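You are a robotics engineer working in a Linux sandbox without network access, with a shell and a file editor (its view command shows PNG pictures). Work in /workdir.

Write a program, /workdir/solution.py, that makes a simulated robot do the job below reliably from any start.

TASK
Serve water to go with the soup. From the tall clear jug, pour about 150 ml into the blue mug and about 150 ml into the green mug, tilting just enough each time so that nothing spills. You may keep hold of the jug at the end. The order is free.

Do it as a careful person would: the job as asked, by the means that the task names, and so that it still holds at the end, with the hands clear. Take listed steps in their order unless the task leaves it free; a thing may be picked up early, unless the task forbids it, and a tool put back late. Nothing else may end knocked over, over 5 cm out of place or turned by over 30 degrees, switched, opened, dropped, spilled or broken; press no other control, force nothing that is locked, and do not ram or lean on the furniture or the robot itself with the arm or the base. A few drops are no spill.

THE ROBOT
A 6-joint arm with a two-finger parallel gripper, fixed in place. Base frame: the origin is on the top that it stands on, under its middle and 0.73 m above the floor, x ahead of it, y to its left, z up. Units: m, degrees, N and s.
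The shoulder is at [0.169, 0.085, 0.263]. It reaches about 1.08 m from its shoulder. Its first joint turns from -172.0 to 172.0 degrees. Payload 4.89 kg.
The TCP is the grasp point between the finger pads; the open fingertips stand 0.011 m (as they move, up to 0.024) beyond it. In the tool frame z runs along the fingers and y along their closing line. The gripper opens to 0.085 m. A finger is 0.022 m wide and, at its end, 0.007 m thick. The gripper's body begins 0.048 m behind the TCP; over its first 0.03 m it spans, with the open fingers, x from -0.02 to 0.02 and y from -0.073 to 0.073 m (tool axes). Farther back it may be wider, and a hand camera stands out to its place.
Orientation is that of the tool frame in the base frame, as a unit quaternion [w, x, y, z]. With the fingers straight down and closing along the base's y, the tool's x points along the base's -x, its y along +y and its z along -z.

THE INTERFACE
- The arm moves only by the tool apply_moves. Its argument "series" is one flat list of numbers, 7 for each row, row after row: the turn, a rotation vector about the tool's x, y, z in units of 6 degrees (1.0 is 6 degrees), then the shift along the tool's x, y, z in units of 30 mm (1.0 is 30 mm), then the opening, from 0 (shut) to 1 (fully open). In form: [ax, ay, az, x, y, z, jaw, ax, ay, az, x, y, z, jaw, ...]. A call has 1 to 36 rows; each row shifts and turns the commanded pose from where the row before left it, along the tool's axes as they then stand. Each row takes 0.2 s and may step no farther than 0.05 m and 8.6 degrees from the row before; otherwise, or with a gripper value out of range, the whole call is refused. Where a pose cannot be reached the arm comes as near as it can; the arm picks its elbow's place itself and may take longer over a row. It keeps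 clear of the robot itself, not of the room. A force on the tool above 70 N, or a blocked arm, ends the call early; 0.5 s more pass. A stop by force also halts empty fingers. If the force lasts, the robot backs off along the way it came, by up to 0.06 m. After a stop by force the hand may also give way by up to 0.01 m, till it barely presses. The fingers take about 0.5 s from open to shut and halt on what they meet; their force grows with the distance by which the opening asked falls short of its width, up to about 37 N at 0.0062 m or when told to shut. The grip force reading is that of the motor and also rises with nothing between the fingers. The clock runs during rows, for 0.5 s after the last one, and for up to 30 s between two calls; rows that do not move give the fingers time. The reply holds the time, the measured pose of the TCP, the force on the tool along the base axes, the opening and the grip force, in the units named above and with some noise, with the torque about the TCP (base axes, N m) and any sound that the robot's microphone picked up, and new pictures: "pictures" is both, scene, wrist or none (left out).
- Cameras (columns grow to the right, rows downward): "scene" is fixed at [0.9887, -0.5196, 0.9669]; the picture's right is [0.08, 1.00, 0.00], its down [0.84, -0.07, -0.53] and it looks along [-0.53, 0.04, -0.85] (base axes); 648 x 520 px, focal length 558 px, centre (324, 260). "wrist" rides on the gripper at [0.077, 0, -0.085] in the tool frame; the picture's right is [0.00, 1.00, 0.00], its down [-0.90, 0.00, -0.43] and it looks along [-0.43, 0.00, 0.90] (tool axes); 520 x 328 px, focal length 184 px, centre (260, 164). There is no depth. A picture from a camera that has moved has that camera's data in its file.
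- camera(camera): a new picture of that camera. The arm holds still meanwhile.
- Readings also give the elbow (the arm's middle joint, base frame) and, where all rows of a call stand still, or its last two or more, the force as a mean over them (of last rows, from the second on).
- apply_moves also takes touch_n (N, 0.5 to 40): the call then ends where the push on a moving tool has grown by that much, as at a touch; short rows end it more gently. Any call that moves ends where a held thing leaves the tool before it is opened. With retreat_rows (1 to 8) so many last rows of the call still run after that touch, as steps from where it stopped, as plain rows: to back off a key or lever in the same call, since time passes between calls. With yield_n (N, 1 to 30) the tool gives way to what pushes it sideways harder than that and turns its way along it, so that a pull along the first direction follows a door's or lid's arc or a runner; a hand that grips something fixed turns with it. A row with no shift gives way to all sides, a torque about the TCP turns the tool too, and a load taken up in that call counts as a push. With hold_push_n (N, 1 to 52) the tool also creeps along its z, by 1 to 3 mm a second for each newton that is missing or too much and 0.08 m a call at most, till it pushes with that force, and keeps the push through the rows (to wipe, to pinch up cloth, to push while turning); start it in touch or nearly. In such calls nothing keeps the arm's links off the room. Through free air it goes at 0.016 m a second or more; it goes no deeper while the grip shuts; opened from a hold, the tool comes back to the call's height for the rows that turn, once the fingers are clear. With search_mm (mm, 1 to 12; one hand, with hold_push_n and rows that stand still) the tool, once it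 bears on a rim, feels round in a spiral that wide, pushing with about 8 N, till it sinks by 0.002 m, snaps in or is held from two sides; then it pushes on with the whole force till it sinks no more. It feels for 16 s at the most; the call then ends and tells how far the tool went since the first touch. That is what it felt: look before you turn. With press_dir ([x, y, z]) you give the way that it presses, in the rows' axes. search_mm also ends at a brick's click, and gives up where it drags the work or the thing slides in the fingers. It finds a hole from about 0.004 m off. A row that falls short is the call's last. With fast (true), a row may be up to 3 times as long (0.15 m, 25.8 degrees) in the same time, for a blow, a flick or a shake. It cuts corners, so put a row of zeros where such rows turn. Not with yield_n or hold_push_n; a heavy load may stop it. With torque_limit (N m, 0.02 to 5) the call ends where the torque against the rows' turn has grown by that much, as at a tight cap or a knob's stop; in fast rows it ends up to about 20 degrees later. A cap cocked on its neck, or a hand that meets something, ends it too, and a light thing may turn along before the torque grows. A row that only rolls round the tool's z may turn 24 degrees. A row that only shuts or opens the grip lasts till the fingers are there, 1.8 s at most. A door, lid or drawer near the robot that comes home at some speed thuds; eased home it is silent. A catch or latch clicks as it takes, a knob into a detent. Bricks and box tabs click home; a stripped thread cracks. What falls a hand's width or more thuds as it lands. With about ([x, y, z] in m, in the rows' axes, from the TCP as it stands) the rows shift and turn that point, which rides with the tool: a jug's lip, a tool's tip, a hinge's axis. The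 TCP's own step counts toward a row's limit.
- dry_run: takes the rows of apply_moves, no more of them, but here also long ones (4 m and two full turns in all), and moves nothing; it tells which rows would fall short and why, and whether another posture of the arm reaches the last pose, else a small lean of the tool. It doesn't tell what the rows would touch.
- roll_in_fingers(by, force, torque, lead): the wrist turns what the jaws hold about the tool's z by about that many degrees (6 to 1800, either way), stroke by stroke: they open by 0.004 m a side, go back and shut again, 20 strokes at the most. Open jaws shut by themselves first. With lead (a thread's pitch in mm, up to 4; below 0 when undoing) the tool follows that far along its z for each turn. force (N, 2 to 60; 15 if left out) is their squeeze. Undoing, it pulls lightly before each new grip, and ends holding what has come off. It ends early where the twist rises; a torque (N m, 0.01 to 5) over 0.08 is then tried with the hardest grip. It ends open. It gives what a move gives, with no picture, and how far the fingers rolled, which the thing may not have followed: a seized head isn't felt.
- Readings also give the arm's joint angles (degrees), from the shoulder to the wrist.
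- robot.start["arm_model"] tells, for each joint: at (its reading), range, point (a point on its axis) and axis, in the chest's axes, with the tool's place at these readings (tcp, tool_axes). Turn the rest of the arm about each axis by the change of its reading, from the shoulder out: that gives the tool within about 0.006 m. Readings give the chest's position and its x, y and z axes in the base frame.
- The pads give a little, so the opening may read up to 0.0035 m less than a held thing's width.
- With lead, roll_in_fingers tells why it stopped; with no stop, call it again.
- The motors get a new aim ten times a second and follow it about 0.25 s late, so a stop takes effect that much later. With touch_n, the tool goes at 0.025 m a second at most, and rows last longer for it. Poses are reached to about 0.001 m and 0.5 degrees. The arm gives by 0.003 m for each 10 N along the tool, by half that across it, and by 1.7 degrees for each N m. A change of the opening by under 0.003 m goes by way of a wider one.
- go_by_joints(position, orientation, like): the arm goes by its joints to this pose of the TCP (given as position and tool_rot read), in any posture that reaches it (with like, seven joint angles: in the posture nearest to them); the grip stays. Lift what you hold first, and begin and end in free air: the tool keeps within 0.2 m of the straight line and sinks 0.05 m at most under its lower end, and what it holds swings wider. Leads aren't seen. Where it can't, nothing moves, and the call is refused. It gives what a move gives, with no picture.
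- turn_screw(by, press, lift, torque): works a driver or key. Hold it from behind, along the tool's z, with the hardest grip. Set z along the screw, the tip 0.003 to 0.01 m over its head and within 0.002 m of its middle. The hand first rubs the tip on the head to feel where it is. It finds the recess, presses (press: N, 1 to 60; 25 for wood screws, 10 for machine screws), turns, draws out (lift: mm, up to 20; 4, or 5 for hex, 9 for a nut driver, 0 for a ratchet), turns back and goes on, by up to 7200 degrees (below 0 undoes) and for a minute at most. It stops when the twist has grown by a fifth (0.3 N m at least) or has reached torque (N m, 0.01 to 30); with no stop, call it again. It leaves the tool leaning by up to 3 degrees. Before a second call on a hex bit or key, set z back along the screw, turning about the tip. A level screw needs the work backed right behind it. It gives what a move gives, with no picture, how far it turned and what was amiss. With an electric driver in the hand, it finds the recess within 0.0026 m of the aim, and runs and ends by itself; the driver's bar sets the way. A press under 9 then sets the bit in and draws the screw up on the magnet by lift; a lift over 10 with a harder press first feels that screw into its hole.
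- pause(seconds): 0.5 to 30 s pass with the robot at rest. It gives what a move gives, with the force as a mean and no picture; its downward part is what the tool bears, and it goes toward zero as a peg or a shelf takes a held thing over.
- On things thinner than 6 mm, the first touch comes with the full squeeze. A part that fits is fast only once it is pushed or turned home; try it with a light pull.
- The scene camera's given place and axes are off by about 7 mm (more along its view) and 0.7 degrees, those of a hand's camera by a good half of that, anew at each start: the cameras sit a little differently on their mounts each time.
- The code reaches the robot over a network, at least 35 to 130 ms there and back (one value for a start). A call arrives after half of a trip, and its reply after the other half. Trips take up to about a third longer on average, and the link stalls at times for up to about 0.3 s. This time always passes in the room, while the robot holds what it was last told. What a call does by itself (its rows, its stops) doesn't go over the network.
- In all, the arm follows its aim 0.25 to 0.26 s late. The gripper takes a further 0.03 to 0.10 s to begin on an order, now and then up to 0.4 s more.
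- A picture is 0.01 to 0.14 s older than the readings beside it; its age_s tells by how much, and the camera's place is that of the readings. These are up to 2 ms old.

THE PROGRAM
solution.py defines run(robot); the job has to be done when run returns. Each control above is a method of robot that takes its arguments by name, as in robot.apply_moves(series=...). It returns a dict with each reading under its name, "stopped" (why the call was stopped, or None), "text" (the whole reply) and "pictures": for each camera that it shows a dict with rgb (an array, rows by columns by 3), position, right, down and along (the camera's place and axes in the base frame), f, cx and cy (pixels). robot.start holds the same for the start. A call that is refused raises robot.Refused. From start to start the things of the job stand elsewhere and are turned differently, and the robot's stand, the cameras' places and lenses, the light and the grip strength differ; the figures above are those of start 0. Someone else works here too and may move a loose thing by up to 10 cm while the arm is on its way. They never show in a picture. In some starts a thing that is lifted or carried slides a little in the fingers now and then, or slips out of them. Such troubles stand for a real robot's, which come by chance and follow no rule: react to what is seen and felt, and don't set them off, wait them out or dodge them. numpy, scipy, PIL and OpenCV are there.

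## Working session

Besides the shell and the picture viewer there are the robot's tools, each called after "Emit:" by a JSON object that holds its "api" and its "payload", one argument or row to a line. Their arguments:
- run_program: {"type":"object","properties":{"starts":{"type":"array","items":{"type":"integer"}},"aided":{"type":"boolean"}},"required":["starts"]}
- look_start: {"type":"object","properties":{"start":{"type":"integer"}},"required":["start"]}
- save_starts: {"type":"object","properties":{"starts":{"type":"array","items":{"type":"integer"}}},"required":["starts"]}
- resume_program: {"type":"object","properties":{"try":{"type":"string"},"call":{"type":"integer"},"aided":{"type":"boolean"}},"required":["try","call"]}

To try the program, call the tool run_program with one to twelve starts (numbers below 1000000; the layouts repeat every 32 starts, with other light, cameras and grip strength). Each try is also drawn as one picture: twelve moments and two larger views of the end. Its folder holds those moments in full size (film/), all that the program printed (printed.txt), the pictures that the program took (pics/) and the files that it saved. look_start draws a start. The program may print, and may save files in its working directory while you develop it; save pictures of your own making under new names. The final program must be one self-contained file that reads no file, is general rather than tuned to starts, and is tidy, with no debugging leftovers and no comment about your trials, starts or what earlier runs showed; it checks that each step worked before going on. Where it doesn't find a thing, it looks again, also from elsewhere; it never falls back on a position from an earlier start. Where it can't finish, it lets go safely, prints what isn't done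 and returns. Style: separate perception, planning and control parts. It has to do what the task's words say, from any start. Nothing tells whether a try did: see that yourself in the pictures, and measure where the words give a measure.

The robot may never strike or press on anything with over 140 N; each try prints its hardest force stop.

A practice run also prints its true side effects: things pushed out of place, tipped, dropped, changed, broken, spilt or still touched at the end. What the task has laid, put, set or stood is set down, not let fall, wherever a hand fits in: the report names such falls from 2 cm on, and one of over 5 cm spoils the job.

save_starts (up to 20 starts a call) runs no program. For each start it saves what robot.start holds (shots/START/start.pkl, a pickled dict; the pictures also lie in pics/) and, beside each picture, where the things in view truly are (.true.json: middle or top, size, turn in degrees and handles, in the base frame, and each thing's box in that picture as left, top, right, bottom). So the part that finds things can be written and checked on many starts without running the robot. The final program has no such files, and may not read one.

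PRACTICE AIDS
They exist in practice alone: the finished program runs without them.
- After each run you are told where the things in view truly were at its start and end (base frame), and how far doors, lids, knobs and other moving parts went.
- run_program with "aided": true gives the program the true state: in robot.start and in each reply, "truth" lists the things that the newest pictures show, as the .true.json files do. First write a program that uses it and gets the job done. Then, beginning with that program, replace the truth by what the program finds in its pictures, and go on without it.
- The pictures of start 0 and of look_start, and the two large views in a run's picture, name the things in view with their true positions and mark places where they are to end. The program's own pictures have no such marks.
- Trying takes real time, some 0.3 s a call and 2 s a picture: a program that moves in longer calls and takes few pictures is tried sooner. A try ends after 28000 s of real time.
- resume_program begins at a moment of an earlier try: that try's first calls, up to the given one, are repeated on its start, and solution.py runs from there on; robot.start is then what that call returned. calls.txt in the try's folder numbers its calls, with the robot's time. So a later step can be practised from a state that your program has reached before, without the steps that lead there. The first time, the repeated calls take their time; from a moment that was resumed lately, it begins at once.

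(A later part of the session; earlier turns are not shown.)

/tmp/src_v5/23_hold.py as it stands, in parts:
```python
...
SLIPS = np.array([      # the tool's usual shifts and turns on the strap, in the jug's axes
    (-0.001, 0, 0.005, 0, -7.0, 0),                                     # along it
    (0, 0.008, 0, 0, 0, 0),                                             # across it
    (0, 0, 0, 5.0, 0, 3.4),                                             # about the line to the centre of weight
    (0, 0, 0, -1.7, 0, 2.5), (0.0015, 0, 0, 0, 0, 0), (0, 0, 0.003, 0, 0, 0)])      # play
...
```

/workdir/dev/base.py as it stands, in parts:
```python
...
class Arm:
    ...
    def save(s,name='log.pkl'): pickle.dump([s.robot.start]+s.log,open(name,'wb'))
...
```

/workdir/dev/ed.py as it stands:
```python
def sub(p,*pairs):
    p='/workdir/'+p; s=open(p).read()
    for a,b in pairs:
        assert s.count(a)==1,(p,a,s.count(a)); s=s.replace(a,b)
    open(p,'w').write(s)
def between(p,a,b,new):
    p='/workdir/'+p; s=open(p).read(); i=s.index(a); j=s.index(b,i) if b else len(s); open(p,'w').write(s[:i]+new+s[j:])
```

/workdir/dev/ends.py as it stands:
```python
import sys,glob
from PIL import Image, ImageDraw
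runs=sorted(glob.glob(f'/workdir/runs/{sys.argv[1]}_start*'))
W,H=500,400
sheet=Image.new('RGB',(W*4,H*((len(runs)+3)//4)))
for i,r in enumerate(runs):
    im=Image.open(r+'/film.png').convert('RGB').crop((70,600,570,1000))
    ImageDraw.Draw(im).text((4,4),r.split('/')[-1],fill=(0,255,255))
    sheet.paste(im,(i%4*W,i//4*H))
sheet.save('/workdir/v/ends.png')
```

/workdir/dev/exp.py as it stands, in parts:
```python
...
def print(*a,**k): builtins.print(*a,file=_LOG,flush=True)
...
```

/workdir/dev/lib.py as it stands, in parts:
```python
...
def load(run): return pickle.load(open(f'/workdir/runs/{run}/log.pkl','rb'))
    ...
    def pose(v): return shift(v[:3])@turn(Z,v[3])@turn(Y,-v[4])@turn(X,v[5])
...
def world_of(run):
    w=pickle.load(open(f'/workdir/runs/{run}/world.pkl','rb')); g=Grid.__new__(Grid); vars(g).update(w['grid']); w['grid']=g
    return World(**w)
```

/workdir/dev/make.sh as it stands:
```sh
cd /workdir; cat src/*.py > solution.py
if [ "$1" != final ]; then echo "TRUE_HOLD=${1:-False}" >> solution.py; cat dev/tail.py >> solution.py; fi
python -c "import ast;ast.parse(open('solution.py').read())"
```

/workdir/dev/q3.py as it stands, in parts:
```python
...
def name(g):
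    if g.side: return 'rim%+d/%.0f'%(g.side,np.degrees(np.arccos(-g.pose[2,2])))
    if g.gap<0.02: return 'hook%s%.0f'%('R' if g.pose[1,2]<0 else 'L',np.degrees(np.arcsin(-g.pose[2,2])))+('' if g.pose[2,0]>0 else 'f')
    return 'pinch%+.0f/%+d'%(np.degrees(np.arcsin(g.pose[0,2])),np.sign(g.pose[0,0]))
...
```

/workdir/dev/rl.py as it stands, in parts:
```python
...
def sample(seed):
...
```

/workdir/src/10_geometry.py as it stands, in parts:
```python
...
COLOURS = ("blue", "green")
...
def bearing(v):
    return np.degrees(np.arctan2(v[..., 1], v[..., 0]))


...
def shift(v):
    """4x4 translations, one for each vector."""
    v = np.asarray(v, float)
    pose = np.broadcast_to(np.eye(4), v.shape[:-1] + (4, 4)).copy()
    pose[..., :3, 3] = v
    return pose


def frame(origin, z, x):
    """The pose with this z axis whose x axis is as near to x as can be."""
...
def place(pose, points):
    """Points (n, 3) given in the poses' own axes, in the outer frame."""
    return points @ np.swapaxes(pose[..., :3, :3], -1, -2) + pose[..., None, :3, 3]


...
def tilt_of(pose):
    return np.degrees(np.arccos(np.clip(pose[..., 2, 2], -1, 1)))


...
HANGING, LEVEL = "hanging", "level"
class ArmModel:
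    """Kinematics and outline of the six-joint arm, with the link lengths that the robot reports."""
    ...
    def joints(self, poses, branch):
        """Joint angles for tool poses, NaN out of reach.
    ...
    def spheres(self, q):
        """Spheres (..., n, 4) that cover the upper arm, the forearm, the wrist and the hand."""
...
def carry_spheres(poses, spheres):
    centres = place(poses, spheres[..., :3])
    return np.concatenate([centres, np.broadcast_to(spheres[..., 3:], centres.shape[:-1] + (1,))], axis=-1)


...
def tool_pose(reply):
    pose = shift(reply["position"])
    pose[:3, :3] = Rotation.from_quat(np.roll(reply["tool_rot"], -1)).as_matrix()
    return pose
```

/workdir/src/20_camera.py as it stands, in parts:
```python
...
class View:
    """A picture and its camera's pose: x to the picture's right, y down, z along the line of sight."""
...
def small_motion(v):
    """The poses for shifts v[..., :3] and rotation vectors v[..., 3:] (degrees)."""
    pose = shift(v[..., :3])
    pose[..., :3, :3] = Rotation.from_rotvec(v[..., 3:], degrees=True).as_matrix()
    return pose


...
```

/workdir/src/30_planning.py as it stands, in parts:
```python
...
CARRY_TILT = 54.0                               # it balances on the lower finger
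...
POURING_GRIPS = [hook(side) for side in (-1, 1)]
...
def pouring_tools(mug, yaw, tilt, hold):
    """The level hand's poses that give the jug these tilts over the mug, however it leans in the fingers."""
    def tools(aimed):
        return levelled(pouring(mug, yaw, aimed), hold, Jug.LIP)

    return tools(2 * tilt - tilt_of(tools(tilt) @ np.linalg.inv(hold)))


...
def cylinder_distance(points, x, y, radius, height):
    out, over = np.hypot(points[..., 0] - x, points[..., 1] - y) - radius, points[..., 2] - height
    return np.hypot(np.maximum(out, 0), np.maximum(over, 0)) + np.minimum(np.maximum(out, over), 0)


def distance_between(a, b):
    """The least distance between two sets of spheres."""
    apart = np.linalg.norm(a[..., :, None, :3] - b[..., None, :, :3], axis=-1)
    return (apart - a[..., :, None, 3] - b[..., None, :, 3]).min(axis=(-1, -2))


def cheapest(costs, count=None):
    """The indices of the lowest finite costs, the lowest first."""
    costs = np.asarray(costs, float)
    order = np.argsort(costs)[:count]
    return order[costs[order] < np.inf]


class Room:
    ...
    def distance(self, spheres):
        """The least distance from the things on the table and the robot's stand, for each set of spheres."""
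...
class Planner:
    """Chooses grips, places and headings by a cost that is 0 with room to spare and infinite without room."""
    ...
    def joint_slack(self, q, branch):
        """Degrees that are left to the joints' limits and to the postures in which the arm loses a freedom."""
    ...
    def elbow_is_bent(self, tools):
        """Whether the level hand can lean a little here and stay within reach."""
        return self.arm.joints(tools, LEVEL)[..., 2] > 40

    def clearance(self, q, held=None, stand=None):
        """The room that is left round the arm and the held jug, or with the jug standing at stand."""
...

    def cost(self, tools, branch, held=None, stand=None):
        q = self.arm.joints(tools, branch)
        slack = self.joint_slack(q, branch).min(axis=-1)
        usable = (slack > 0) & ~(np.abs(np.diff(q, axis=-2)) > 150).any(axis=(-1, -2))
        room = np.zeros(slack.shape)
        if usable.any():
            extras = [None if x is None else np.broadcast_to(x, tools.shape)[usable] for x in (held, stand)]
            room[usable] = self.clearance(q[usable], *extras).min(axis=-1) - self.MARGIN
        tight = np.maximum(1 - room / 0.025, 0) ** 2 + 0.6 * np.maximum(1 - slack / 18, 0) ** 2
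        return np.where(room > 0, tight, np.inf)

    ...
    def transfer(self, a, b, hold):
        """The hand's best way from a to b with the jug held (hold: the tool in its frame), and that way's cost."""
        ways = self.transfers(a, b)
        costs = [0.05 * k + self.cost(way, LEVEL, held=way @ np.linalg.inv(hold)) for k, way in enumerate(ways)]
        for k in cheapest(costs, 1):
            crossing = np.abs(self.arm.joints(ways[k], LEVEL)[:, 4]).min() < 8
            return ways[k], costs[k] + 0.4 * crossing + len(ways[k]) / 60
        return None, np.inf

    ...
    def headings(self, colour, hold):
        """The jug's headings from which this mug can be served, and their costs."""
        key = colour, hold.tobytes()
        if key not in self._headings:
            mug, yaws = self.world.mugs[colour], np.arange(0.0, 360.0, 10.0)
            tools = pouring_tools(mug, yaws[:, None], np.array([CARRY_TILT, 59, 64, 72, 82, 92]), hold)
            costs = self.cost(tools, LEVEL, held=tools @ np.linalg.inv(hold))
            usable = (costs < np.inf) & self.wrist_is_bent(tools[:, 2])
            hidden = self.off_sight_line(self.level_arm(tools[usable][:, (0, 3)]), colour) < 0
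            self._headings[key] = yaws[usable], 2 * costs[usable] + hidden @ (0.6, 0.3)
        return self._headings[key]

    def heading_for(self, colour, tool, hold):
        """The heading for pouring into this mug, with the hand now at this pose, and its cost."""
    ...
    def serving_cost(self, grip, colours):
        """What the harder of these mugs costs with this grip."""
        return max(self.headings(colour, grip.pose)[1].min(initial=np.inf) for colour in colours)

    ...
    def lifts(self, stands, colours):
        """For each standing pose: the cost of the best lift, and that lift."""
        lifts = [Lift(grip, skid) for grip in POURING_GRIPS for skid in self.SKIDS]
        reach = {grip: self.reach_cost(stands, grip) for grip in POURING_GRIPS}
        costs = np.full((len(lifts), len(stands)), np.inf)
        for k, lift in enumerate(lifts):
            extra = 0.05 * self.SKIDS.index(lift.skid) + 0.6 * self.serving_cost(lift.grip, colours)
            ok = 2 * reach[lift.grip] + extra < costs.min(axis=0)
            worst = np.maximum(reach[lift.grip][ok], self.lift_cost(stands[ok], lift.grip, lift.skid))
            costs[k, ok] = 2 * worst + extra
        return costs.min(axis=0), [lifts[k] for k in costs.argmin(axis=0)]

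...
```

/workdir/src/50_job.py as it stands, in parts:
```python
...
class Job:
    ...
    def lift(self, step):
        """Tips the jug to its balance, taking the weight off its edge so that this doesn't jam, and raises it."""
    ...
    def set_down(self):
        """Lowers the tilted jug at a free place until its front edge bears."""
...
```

```bash
cd /workdir && rm -rf /tmp/src_v6 && cp -r src /tmp/src_v6 && bash dev/make.sh False && cat dev/q3.py; OMP_NUM_THREADS=1 python dev/ends.py 046
```

```text
from lib import *
import __main__; __main__.World=World; __main__.Grid=Grid
W=pickle.load(open('/tmp/w32.pkl','rb')); arm=ArmModel(shot(0)[0])
def name(g):
    if g.side: return 'rim%+d/%.0f'%(g.side,np.degrees(np.arccos(-g.pose[2,2])))
    if g.gap<0.02: return 'hook%s%.0f'%('R' if g.pose[1,2]<0 else 'L',np.degrees(np.arcsin(-g.pose[2,2])))+('' if g.pose[2,0]>0 else 'f')
    return 'pinch%+.0f/%+d'%(np.degrees(np.arcsin(g.pose[0,2])),np.sign(g.pose[0,0]))
def desc(J):
    d=J[:3,3]-arm.shoulder*[1,1,0]; return 'D%.2f rel%4.0f'%(np.linalg.norm(d),wrap(bearing(J[:3,0])-bearing(d)))
def solve(w,full=True):
    o=desc(w.jug); cols=['blue','green']
    for it in range(5):
        P=Planner(arm,w)
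        if it==0: o+=' edge %.2f'%P.room.from_edge(w.jug[None])[0]+' serve '+','.join('%.1f'%P.serving_cost(g,cols) for g in POURING_GRIPS)
        s=P.next_step(cols)
        if s is None: return o+' FAIL'
        if isinstance(s,Lift):
            g=s.grip; o+=' => %s skid%.2f %.2f/%.2f'%(name(g),s.skid,P.reach_cost(w.jug,g),P.lift_cost(w.jug,g,s.skid))
            if not full: return o
            jug=raised(w.jug,1.,s.skid)
            for c in cols:
                y,cost=P.heading_for(c,jug@g.pose,g.pose)
                if y is None: return o+' NOWAY'
                jug=pouring(w.mugs[c],y,CARRY_TILT); o+=' q5=%d(%.1f)'%(arm.joints(jug@g.pose,LEVEL)[4],cost)
            sd=P.set_down(jug@g.pose,g,g.pose); return o+' down '+(desc(sd)+' q5=%d'%arm.joints(sd@g.pose,LEVEL)[4] if sd is not None else 'NONE')
        w=replace(w,jug=shoved(w.jug,s.swing,s.pull,s.grip.side)); o+=' -> %s %+.0f/%.2f %s'%(name(s.grip),s.swing,s.pull,desc(w.jug))
    return o+' LOOP'
if __name__=='__main__':
    for s in map(int,sys.argv[1:]):
        t=time.time(); print('%2d'%s,solve(W[s]),'%.0fs'%(time.time()-t),flush=True)
```

Emit:
{"api": "run_program", "payload": {
  "starts": [6018,6367],
  "aided": true
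}}

```text
start 6018: the program ran to its end; ended at 492 s after 159 calls; force stops 0; side effects: none; picture: runs/047_start6018/film.png
truly, at the start (base frame, m): water jug middle [0.641, -0.669, 0.105], turned 50.0 degrees; mug middle [0.311, -0.444, 0.048], turned -54.0 degrees; mug middle [0.18, -0.273, 0.048], turned -25.0 degrees; soup spoon middle [0.175, -0.592, 0.038], turned 132.0 degrees; soup bowl middle [0.195, -0.61, 0.028], turned 135.0 degrees
truly, at the end (base frame, m): water jug middle [0.511, -0.516, 0.105], turned 178.0 degrees; mug middle [0.311, -0.444, 0.048], turned -54.0 degrees; mug middle [0.18, -0.273, 0.048], turned -25.0 degrees
153 149

start 6367: the program ran to its end; ended at 441 s after 147 calls; force stops 0; side effects: none; picture: runs/047_start6367/film.png
truly, at the start (base frame, m): water jug middle [0.665, -0.63, 0.105], turned 90.0 degrees; mug middle [0.462, -0.565, 0.048], turned -22.0 degrees; mug middle [0.34, -0.374, 0.048], turned -134.0 degrees
truly, at the end (base frame, m): water jug middle [0.684, -0.599, 0.105], turned 32.0 degrees; mug middle [0.462, -0.565, 0.048], turned -22.0 degrees; mug middle [0.34, -0.374, 0.048], turned -134.0 degrees
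160 159
```

View /workdir/v/ends.png

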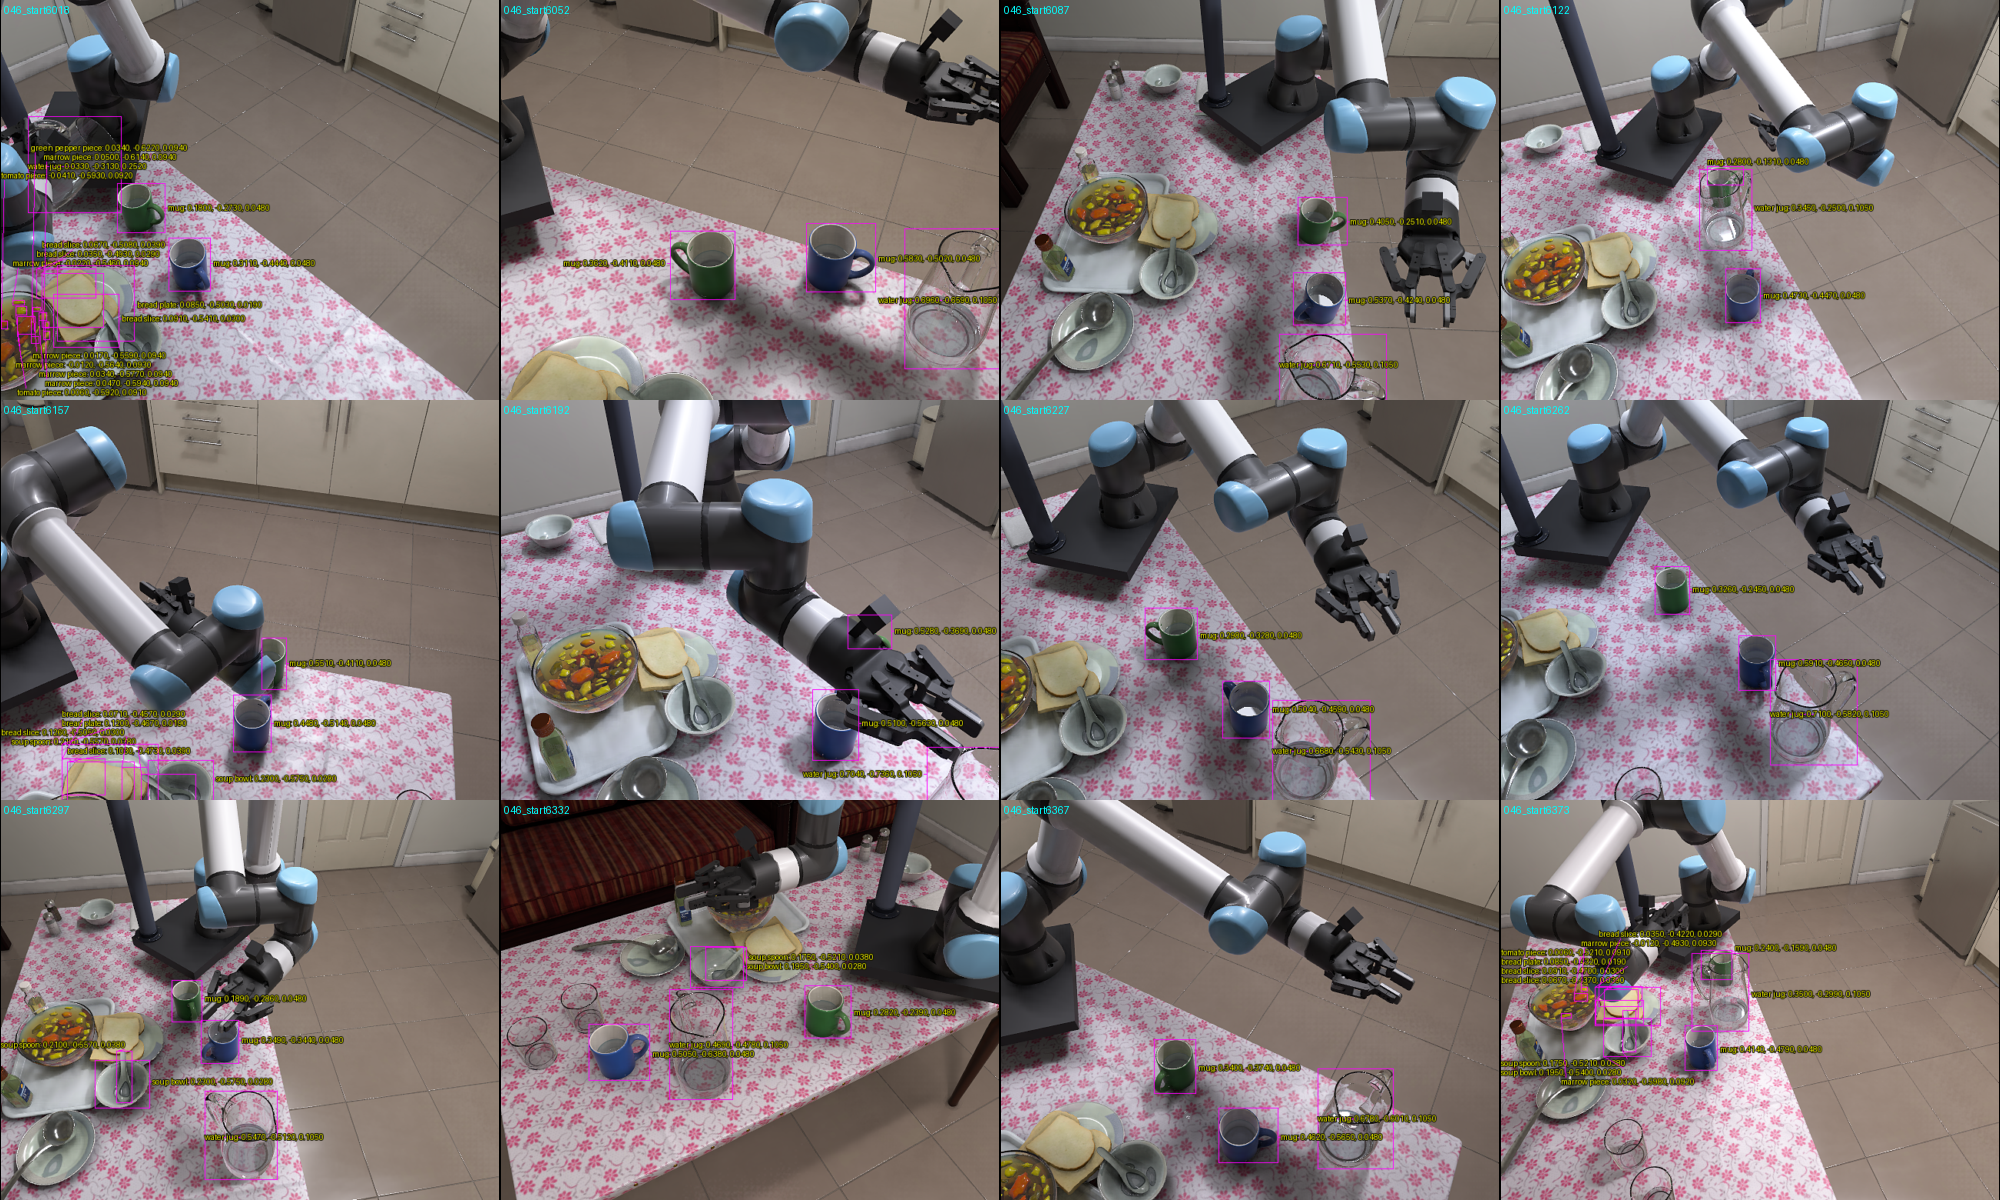

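```bash
cd /workdir && bash dev/make.sh final; export OMP_NUM_THREADS=1; ls runs/046_start6018/pics | tail -6; cat $(ls runs/046_start6018/pics/*wrist.json | tail -1); echo; cat runs/047_start6018/out.txt | head -30
cat > dev/stuck.py <<'E'
from lib import *
import __main__; __main__.World=World; __main__.Grid=Grid
from PIL import Image
L=load('047_start6018'); w=world_of('047_start6018'); arm=ArmModel(L[0]); P=Planner(arm,w)
r=L[0]; cam=np.linalg.inv(tool_pose(r))@View('wrist',r['pictures']['wrist']).stated
def tool_of(f):
    p=json.load(open(f)); p=p.get('camera',p) if isinstance(p.get('camera'),dict) else p
    return frame(p['position'],np.array(p['along']),np.array(p['right']))@np.linalg.inv(cam)
F=sorted(glob.glob('/workdir/runs/046_start6018/pics/*wrist.json'))
tools=[tool_of(f) for f in F]
if __name__=='__main__':
    for f,t in list(zip(F,tools))[14:]: print(f[-14:],t[:3,3].round(3),arm.joints(t,LEVEL).round(0))
    t=tools[-1]
    for g in POURING_GRIPS:
        J=t@np.linalg.inv(g.pose); print('tilt',tilt_of(J),place(J,np.array([[0.0238,0,0.105]])).round(3),bearing(J[:3,0]))
        q=arm.joints(t,LEVEL); print('slack',P.joint_slack(q,LEVEL),'room',P.clearance(q),P.clearance(q,J))
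        t0=time.time(); sd=P.set_down(t,g,g.pose); print(None if sd is None else sd[:3,3],time.time()-t0)
E
cd dev && python stuck.py
```

```text
115_wrist.json
115_wrist.png
116_scene.json
116_scene.png
116_wrist.json
116_wrist.png
{"position": [0.0971, -0.3858, 0.3841], "right": [0.5662, 0.1548, -0.8095], "down": [-0.5891, -0.6109, -0.5289], "along": [-0.5765, 0.7764, -0.2547], "f": 183.9, "cx": 260.0, "cy": 164.0, "age_s": 0.136}
#0 t=0 real=0 survey
#26 t=43 real=38 look_closely
#31 t=57 real=50 take G3
#39 t=74 real=59 shove Shove(G3,120.00,0.00)
#45 t=90 real=71 let_go
#45 t=90 real=71 stand_up
#55 t=108 real=92 look_closely
#60 t=118 real=155 take G1
#68 t=140 real=169 lift Lift(G1,0.50)
#74 t=159 real=186 fill green
#74 t=159 real=186 come_over green
#79 t=203 real=222 trickle green 40.00
#100 t=292 real=535 fill blue
#100 t=292 real=535 come_over blue
#103 t=319 real=554 trickle blue 40.00
#126 t=415 real=847 let_go
#126 t=415 real=847 set_down
   stopped: stopped in row 19: the force on the tool changed by as much as was asked; the commanded pose now lies on the row's line,
#135 t=453 real=886 stand_up
The blue mug has had 153 ml.
The green mug has had 149 ml.
038_wrist.json [ 0.578 -0.702  0.338] [ -63.   nan   nan   nan  -88. -102.]
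043_wrist.json [ 0.654 -0.577  0.309] [-59.  34.  88.  32. -72.   0.]
046_wrist.json [ 0.654 -0.577  0.142] [-59.  49.  91.  50. -72.   0.]
058_wrist.json [ 0.634 -0.676  0.335] [-65.  40.  73.  23. -66.  54.]
063_wrist.json [ 0.456 -0.373  0.336] [ -47.    3.  127.   40. -114.   56.]
065_wrist.json [ 0.437 -0.38   0.271] [ -51.    9.  133.   53. -110.   66.]
067_wrist.json [ 0.432 -0.381  0.27 ] [ -51.    9.  134.   53. -109.   68.]
069_wrist.json [ 0.43  -0.382  0.268] [ -52.    9.  134.   54. -110.   69.]
071_wrist.json [ 0.427 -0.383  0.267] [ -52.    9.  135.   53. -109.   71.]
073_wrist.json [ 0.424 -0.384  0.266] [ -53.    9.  135.   54. -108.   72.]
075_wrist.json [ 0.422 -0.384  0.264] [ -53.    9.  136.   54. -108.   73.]
077_wrist.json [ 0.418 -0.386  0.268] [ -54.    8.  136.   54. -107.   74.]
079_wrist.json [ 0.416 -0.387  0.269] [ -55.    8.  136.   53. -106.   75.]
081_wrist.json [ 0.415 -0.387  0.269] [ -55.    7.  136.   54. -106.   76.]
085_wrist.json [ 0.455 -0.373  0.335] [ -47.    3.  128.   41. -113.   55.]
092_wrist.json [ 0.017 -0.322  0.336] [-100.   28.   93.   31.  119.   56.]
094_wrist.json [ 0.045 -0.313  0.267] [-98.  33.  98.  40. 117.  71.]
096_wrist.json [ 0.049 -0.311  0.265] [-97.  33.  98.  41. 116.  73.]
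098_wrist.json [ 0.052 -0.309  0.267] [-97.  32.  98.  41. 116.  74.]
100_wrist.json [ 0.054 -0.308  0.269] [-97.  32.  98.  40. 116.  75.]
102_wrist.json [ 0.058 -0.308  0.272] [-96.  32.  98.  40. 115.  77.]
104_wrist.json [ 0.061 -0.306  0.274] [-96.  32.  98.  40. 115.  78.]
106_wrist.json [ 0.064 -0.304  0.277] [-96.  31.  98.  40. 115.  79.]
108_wrist.json [ 0.068 -0.304  0.279] [-95.  31.  98.  39. 114.  81.]
110_wrist.json [ 0.075 -0.305  0.284] [-96.  31.  97.  38. 111.  81.]
114_wrist.json [ 0.015 -0.32   0.338] [-102.   28.   93.   31.  117.   54.]
115_wrist.json [ 0.015 -0.32   0.338] [-102.   28.   93.   31.  117.   54.]
116_wrist.json [ 0.015 -0.32   0.338] [-102.   28.   93.   31.  117.   54.]
tilt 54.03617584029193 [[ 0.033 -0.312  0.252]] -164.74982517987618
slack 27.83382494981879 room 0.008174343097619718 0.008174343097619718
[ 0.47592048 -0.45415077  0.        ] 0.5654850006103516
tilt 54.03617584029193 [[-0.059 -0.337  0.383]] 15.250174820123833
slack 27.83382494981879 room 0.008174343097619718 -0.0010029473043824816
None 0.6037826538085938
```

```bash
cd /workdir/dev && export OMP_NUM_THREADS=1 && cat > stuck2.py <<'E'
from stuck import *
g=POURING_GRIPS[0]
def parts(t):
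    q=arm.joints(t,LEVEL); upper,fore,wrist,hand=arm.spheres(q); body=np.concatenate([upper,P.column]); jug=carry_spheres(t@np.linalg.inv(g.pose),P.HULL)
    mast=lambda s:(cylinder_distance(s,*arm.MAST,2.)-s[:,3]).min()
    return {k:round(float(v),4) for k,v in dict(fore=P.room.distance(fore),wrist=P.room.distance(wrist),hand=P.room.distance(hand),jug=P.room.distance(jug),mast_up=mast(upper),mast_fore=mast(fore),mast_hand=mast(hand),hb=distance_between(hand,body),hf=distance_between(hand[3:],fore)).items()}
for t in tools[-13:]: print(parts(t))
y,c=P.headings('green',g.pose); print(dict(zip(y,c.round(2))))
print(P.heading_for('green',tools[-14],g.pose))
t=tools[-1]
for d in (0,0.0005,0.001,0.002):
    tt=shift(-d*X)@t; print(d,P.clearance(arm.joints(tt,LEVEL)),P.set_down(tt,g,g.pose) is not None)
print(arm.shoulder)
E
python stuck2.py; python - <<'E'
from PIL import Image
import glob
ims=[Image.open(f) for f in ['/workdir/runs/046_start6018/pics/116_scene.png','/workdir/runs/046_start6018/pics/000_scene.png']]
s=Image.new('RGB',(sum(i.width for i in ims),ims[0].height)); s.paste(ims[0],(0,0)); s.paste(ims[1],(ims[0].width,0)); s.save('/workdir/v/a.png')
E
```

```text
{'fore': 0.0138, 'wrist': 0.1, 'hand': 0.102, 'jug': 0.0306, 'mast_up': 0.1426, 'mast_fore': 0.0138, 'mast_hand': 0.1034, 'hb': 0.1904, 'hf': 0.0567}
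{'fore': 0.0267, 'wrist': 0.0982, 'hand': 0.0591, 'jug': 0.0065, 'mast_up': 0.1526, 'mast_fore': 0.0267, 'mast_hand': 0.1151, 'hb': 0.1941, 'hf': 0.0655}
{'fore': 0.0288, 'wrist': 0.0964, 'hand': 0.0574, 'jug': 0.0085, 'mast_up': 0.1545, 'mast_fore': 0.0288, 'mast_hand': 0.1178, 'hb': 0.1923, 'hf': 0.0658}
{'fore': 0.0292, 'wrist': 0.0985, 'hand': 0.0595, 'jug': 0.0108, 'mast_up': 0.1553, 'mast_fore': 0.0292, 'mast_hand': 0.1183, 'hb': 0.1896, 'hf': 0.066}
{'fore': 0.0298, 'wrist': 0.1, 'hand': 0.0614, 'jug': 0.011, 'mast_up': 0.1562, 'mast_fore': 0.0298, 'mast_hand': 0.1197, 'hb': 0.1879, 'hf': 0.0662}
{'fore': 0.0311, 'wrist': 0.1, 'hand': 0.0632, 'jug': 0.0124, 'mast_up': 0.1575, 'mast_fore': 0.0311, 'mast_hand': 0.1223, 'hb': 0.1853, 'hf': 0.0665}
{'fore': 0.0319, 'wrist': 0.1, 'hand': 0.0654, 'jug': 0.0145, 'mast_up': 0.1587, 'mast_fore': 0.0319, 'mast_hand': 0.1238, 'hb': 0.1828, 'hf': 0.0667}
{'fore': 0.0324, 'wrist': 0.1, 'hand': 0.0699, 'jug': 0.0184, 'mast_up': 0.1598, 'mast_fore': 0.0324, 'mast_hand': 0.1249, 'hb': 0.1802, 'hf': 0.067}
{'fore': 0.0342, 'wrist': 0.1, 'hand': 0.0716, 'jug': 0.0199, 'mast_up': 0.1616, 'mast_fore': 0.0342, 'mast_hand': 0.1285, 'hb': 0.1779, 'hf': 0.0673}
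{'fore': 0.0317, 'wrist': 0.1, 'hand': 0.0759, 'jug': 0.0214, 'mast_up': 0.159, 'mast_fore': 0.0317, 'mast_hand': 0.1352, 'hb': 0.1704, 'hf': 0.0696}
{'fore': 0.0082, 'wrist': 0.1, 'hand': 0.1002, 'jug': 0.0324, 'mast_up': 0.1369, 'mast_fore': 0.0082, 'mast_hand': 0.1002, 'hb': 0.1893, 'hf': 0.0591}
{'fore': 0.0082, 'wrist': 0.1, 'hand': 0.1002, 'jug': 0.0324, 'mast_up': 0.1369, 'mast_fore': 0.0082, 'mast_hand': 0.1002, 'hb': 0.1892, 'hf': 0.0591}
{'fore': 0.0082, 'wrist': 0.1, 'hand': 0.1002, 'jug': 0.0324, 'mast_up': 0.1369, 'mast_fore': 0.0082, 'mast_hand': 0.1002, 'hb': 0.1892, 'hf': 0.0591}
{np.float64(220.0): np.float64(2.84)}
(np.float64(220.0), np.float64(3.9241604126991287))
0 0.008174343097619718 True
0.0005 0.007994077301299543 False
0.001 0.00781384361841779 False
0.002 0.00745347012434569 False
[ 6.000e-02 -1.000e-04  2.629e-01]
```

View /workdir/v/a.png

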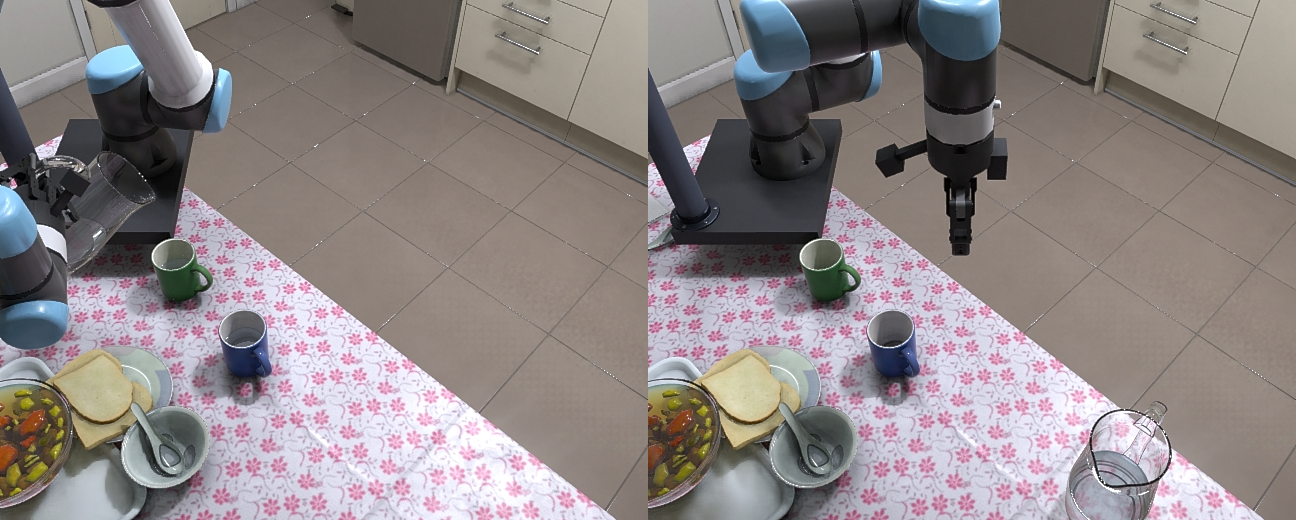

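```bash
cd /workdir/dev && export OMP_NUM_THREADS=1 && python - <<'E'
from ed import *
sub('src/30_planning.py',
('''def cheapest(costs, count=None):''','''def excused(spare):
    """What is to spare along a way, where a lack at its start need only be made up over the first few poses."""
    lack = np.maximum(0.001 - spare[..., :1], 0)
    return spare + lack * np.maximum(1 - np.arange(spare.shape[-1]) / 4, 0)


def cheapest(costs, count=None):'''),
('''    def cost(self, tools, branch, held=None, stand=None):
        q = self.arm.joints(tools, branch)
        slack = self.joint_slack(q, branch).min(axis=-1)
''','''    def cost(self, tools, branch, held=None, stand=None, judged=np.asarray):
        q = self.arm.joints(tools, branch)
        slack = judged(self.joint_slack(q, branch)).min(axis=-1)
'''),
('''self.clearance(q[usable], *extras).min(axis=-1) - self.MARGIN''','''judged(self.clearance(q[usable], *extras) - self.MARGIN).min(axis=-1)'''),
('''        costs = [0.05 * k + self.cost(way, LEVEL, held=way @ np.linalg.inv(hold)) for k, way in enumerate(ways)]
''','''        costs = [0.05 * k + self.cost(way, LEVEL, held=way @ np.linalg.inv(hold), judged=excused)
                 for k, way in enumerate(ways)]
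'''))
E
cat > downs.py <<'E'
from rl import *
import lib
def slipped(g,R):
    s=R.normal(0,1,6)*[0,0.6,0.8,0.5,0.5,0.5]; s[0]=R.uniform(-0.3,3)
    return shift(g.pose[:3,3])@small_motion(s@SLIPS)@shift(-g.pose[:3,3])@g.pose
t0=time.time(); n=bad=tight=0; part=int(sys.argv[1])
for seed in range(part,400,2):
    if time.time()-t0>float(sys.argv[2]): break
    R=np.random.default_rng(seed); w=sample(seed); P=Planner(arm,w)
    for g in POURING_GRIPS:
        for c in COLOURS:
            y,cost=P.headings(c,g.pose)
            if not len(y): continue
            k=R.choice(np.flatnonzero(cost<cost.min()+1.0))
            h=slipped(g,R); t=pouring_tools(w.mugs[c],y[k],CARRY_TILT,h); q=arm.joints(t,LEVEL)
            room=P.clearance(q,t@np.linalg.inv(h)); n+=1; tight+=room<0.008 or P.joint_slack(q,LEVEL)<=0
            ok=P.set_down(t,g,h) is not None; bad+=not ok
            if not ok or room<0.004: print(seed,name(g),c,y[k],'cost %.1f (best %.1f) room %.4f slack %.0f'%(cost[k],cost.min(),room,P.joint_slack(q,LEVEL)),q.round(0),'ok' if ok else 'NONE',flush=True)
print('n',n,'tight',tight,'bad',bad)
E
(python downs.py 0 150 > /tmp/d0.txt 2>&1 &  python downs.py 1 150 > /tmp/d1.txt 2>&1; wait); cat /tmp/d0.txt /tmp/d1.txt
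```

```text
60 hookL-0 green 300.0 cost 1.0 (best 0.9) room nan slack -1 [-84.  nan  nan  nan  30. -54.] NONE
198 hookL-0 blue 310.0 cost 0.6 (best 0.0) room nan slack -1 [-78.  nan  nan  nan  31. -52.] NONE
n 405 tight 2 bad 2
3 hookL-0 blue 320.0 cost 0.6 (best 0.0) room nan slack -1 [-77.  nan  nan  nan  42. -59.] NONE
13 hookL-0 blue 300.0 cost 0.9 (best 0.9) room nan slack -1 [-85.  nan  nan  nan  33. -69.] NONE
103 hookR-0 green 10.0 cost 1.3 (best 1.3) room 0.0030 slack 15 [ -32.   -2.  133.   41. -145.   59.] ok
n 403 tight 8 bad 2
```

```bash
cd /workdir/dev && export OMP_NUM_THREADS=1 && python - <<'E'
from ed import *
sub('src/30_planning.py',
('''            self._headings[key] = yaws[usable], 2 * costs[usable] + hidden @ (0.6, 0.3)
''','''            stretched = ~self.elbow_is_bent(tools[usable][:, 0])
            self._headings[key] = yaws[usable], 2 * costs[usable] + hidden @ (0.6, 0.3) + 0.5 * stretched
'''),
('0.6 * self.serving_cost(lift.grip, colours)','0.8 * self.serving_cost(lift.grip, colours)'))
E
python stuck2.py | tail -5
(python rl.py $(seq 0 2 79) > /tmp/r0.txt 2>&1 &) ; cat > /workdir/solution.py <<'E'
def run(robot):
    for r in (robot.start, robot.pause(seconds=0.5), robot.pause(seconds=1.0)):
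        print({k: r[k] for k in ("time", "finger_gap", "finger_force", "contact_force", "wrist_torque", "position")})
E
```

```text
0 0.008174343097619718 True
0.0005 0.007994077301299543 True
0.001 0.00781384361841779 True
0.002 0.00745347012434569 True
[ 6.000e-02 -1.000e-04  2.629e-01]
```

Emit:
{"api": "resume_program", "payload": {
  "try": "046_start6367",
  "call": 40
}}

```text
start 6367: the program ran to its end; ended at 81 s after 2 calls; force stops 0; side effects: water jug is still touched; picture: runs/048_start6367/film.png
truly, at the start (base frame, m): water jug middle [0.665, -0.63, 0.105], turned 90.0 degrees; mug middle [0.462, -0.565, 0.048], turned -22.0 degrees; mug middle [0.34, -0.374, 0.048], turned -134.0 degrees
truly, at the end (base frame, m): water jug middle [0.667, -0.63, 0.105], turned 89.0 degrees; mug middle [0.462, -0.565, 0.048], turned -22.0 degrees; mug middle [0.34, -0.374, 0.048], turned -134.0 degrees; tumbler middle [0.58, -0.863, 0.046], turned 135.0 degrees; tumbler middle [0.46, -0.813, 0.046], turned 135.0 degrees
{'time': 78.0, 'finger_gap': 0.0284, 'finger_force': 9.2, 'contact_force': [0.1, 0.6, -0.1], 'wrist_torque': [-0.02, 0.04, -0.01], 'position': [0.6673, -0.5866, 0.1774]}
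{'time': 79.0, 'finger_gap': 0.0284, 'finger_force': 8.8, 'contact_force': [0.1, 1.6, 0.0], 'wrist_torque': [-0.02, 0.0, 0.0], 'position': [0.6673, -0.5866, 0.1774]}
{'time': 80.6, 'finger_gap': 0.0284, 'finger_force': 8.8, 'contact_force': [0.8, 1.3, 0.5], 'wrist_torque': [0.03, 0.01, 0.01], 'position': [0.6673, -0.5866, 0.1774]}
```

```bash
cd /workdir && bash dev/make.sh final && diff /tmp/final_v6.py solution.py; awk 'length>120' solution.py | wc -l; cd dev; export OMP_NUM_THREADS=1; timeout 200 python rl.py $(seq 1 2 79) > /tmp/r1.txt 2>&1; cat /tmp/r0.txt /tmp/r1.txt | wc -l; grep -h -E "FAIL|NOWAY|NONE|LOOP|Error|Warn" /tmp/r0.txt /tmp/r1.txt; cat /tmp/r0.txt /tmp/r1.txt | awk '{print gsub(/->/,"")}' | sort | uniq -c
```

```text
994a995,1000
> def excused(spare):
>     """What is to spare along a way, where a lack at its start need only be made up over the first few poses."""
>     lack = np.maximum(0.001 - spare[..., :1], 0)
>     return spare + lack * np.maximum(1 - np.arange(spare.shape[-1]) / 4, 0)
> 
> 
1098c1104
<     def cost(self, tools, branch, held=None, stand=None):
---
>     def cost(self, tools, branch, held=None, stand=None, judged=np.asarray):
1100c1106
<         slack = self.joint_slack(q, branch).min(axis=-1)
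---
>         slack = judged(self.joint_slack(q, branch)).min(axis=-1)
1105c1111
<             room[usable] = self.clearance(q[usable], *extras).min(axis=-1) - self.MARGIN
---
>             room[usable] = judged(self.clearance(q[usable], *extras) - self.MARGIN).min(axis=-1)
1159c1165,1166
<         costs = [0.05 * k + self.cost(way, LEVEL, held=way @ np.linalg.inv(hold)) for k, way in enumerate(ways)]
---
>         costs = [0.05 * k + self.cost(way, LEVEL, held=way @ np.linalg.inv(hold), judged=excused)
>                  for k, way in enumerate(ways)]
1207c1214,1215
<             self._headings[key] = yaws[usable], 2 * costs[usable] + hidden @ (0.6, 0.3)
---
>             stretched = ~self.elbow_is_bent(tools[usable][:, 0])
>             self._headings[key] = yaws[usable], 2 * costs[usable] + hidden @ (0.6, 0.3) + 0.5 * stretched
1250c1258
<             extra = 0.05 * self.SKIDS.index(lift.skid) + 0.6 * self.serving_cost(lift.grip, colours)
---
>             extra = 0.05 * self.SKIDS.index(lift.skid) + 0.8 * self.serving_cost(lift.grip, colours)
0
80
      9 0
     51 1
     17 2
      3 3
```

```bash
cd /workdir/dev && python - <<'E'
from ed import *
sub('src/30_planning.py',
('''judged=np.asarray):
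''','''judged=np.asarray):
        """The cost of each path's tightest spot, once judged has weighed up what is to spare along it."""
'''))
E
cd /workdir && bash dev/make.sh final && cp solution.py /tmp/final_v7.py && md5sum solution.py && awk 'length>120' solution.py | wc -l
```

```text
76e2886005437203563cc0630b04f790  solution.py
0
```

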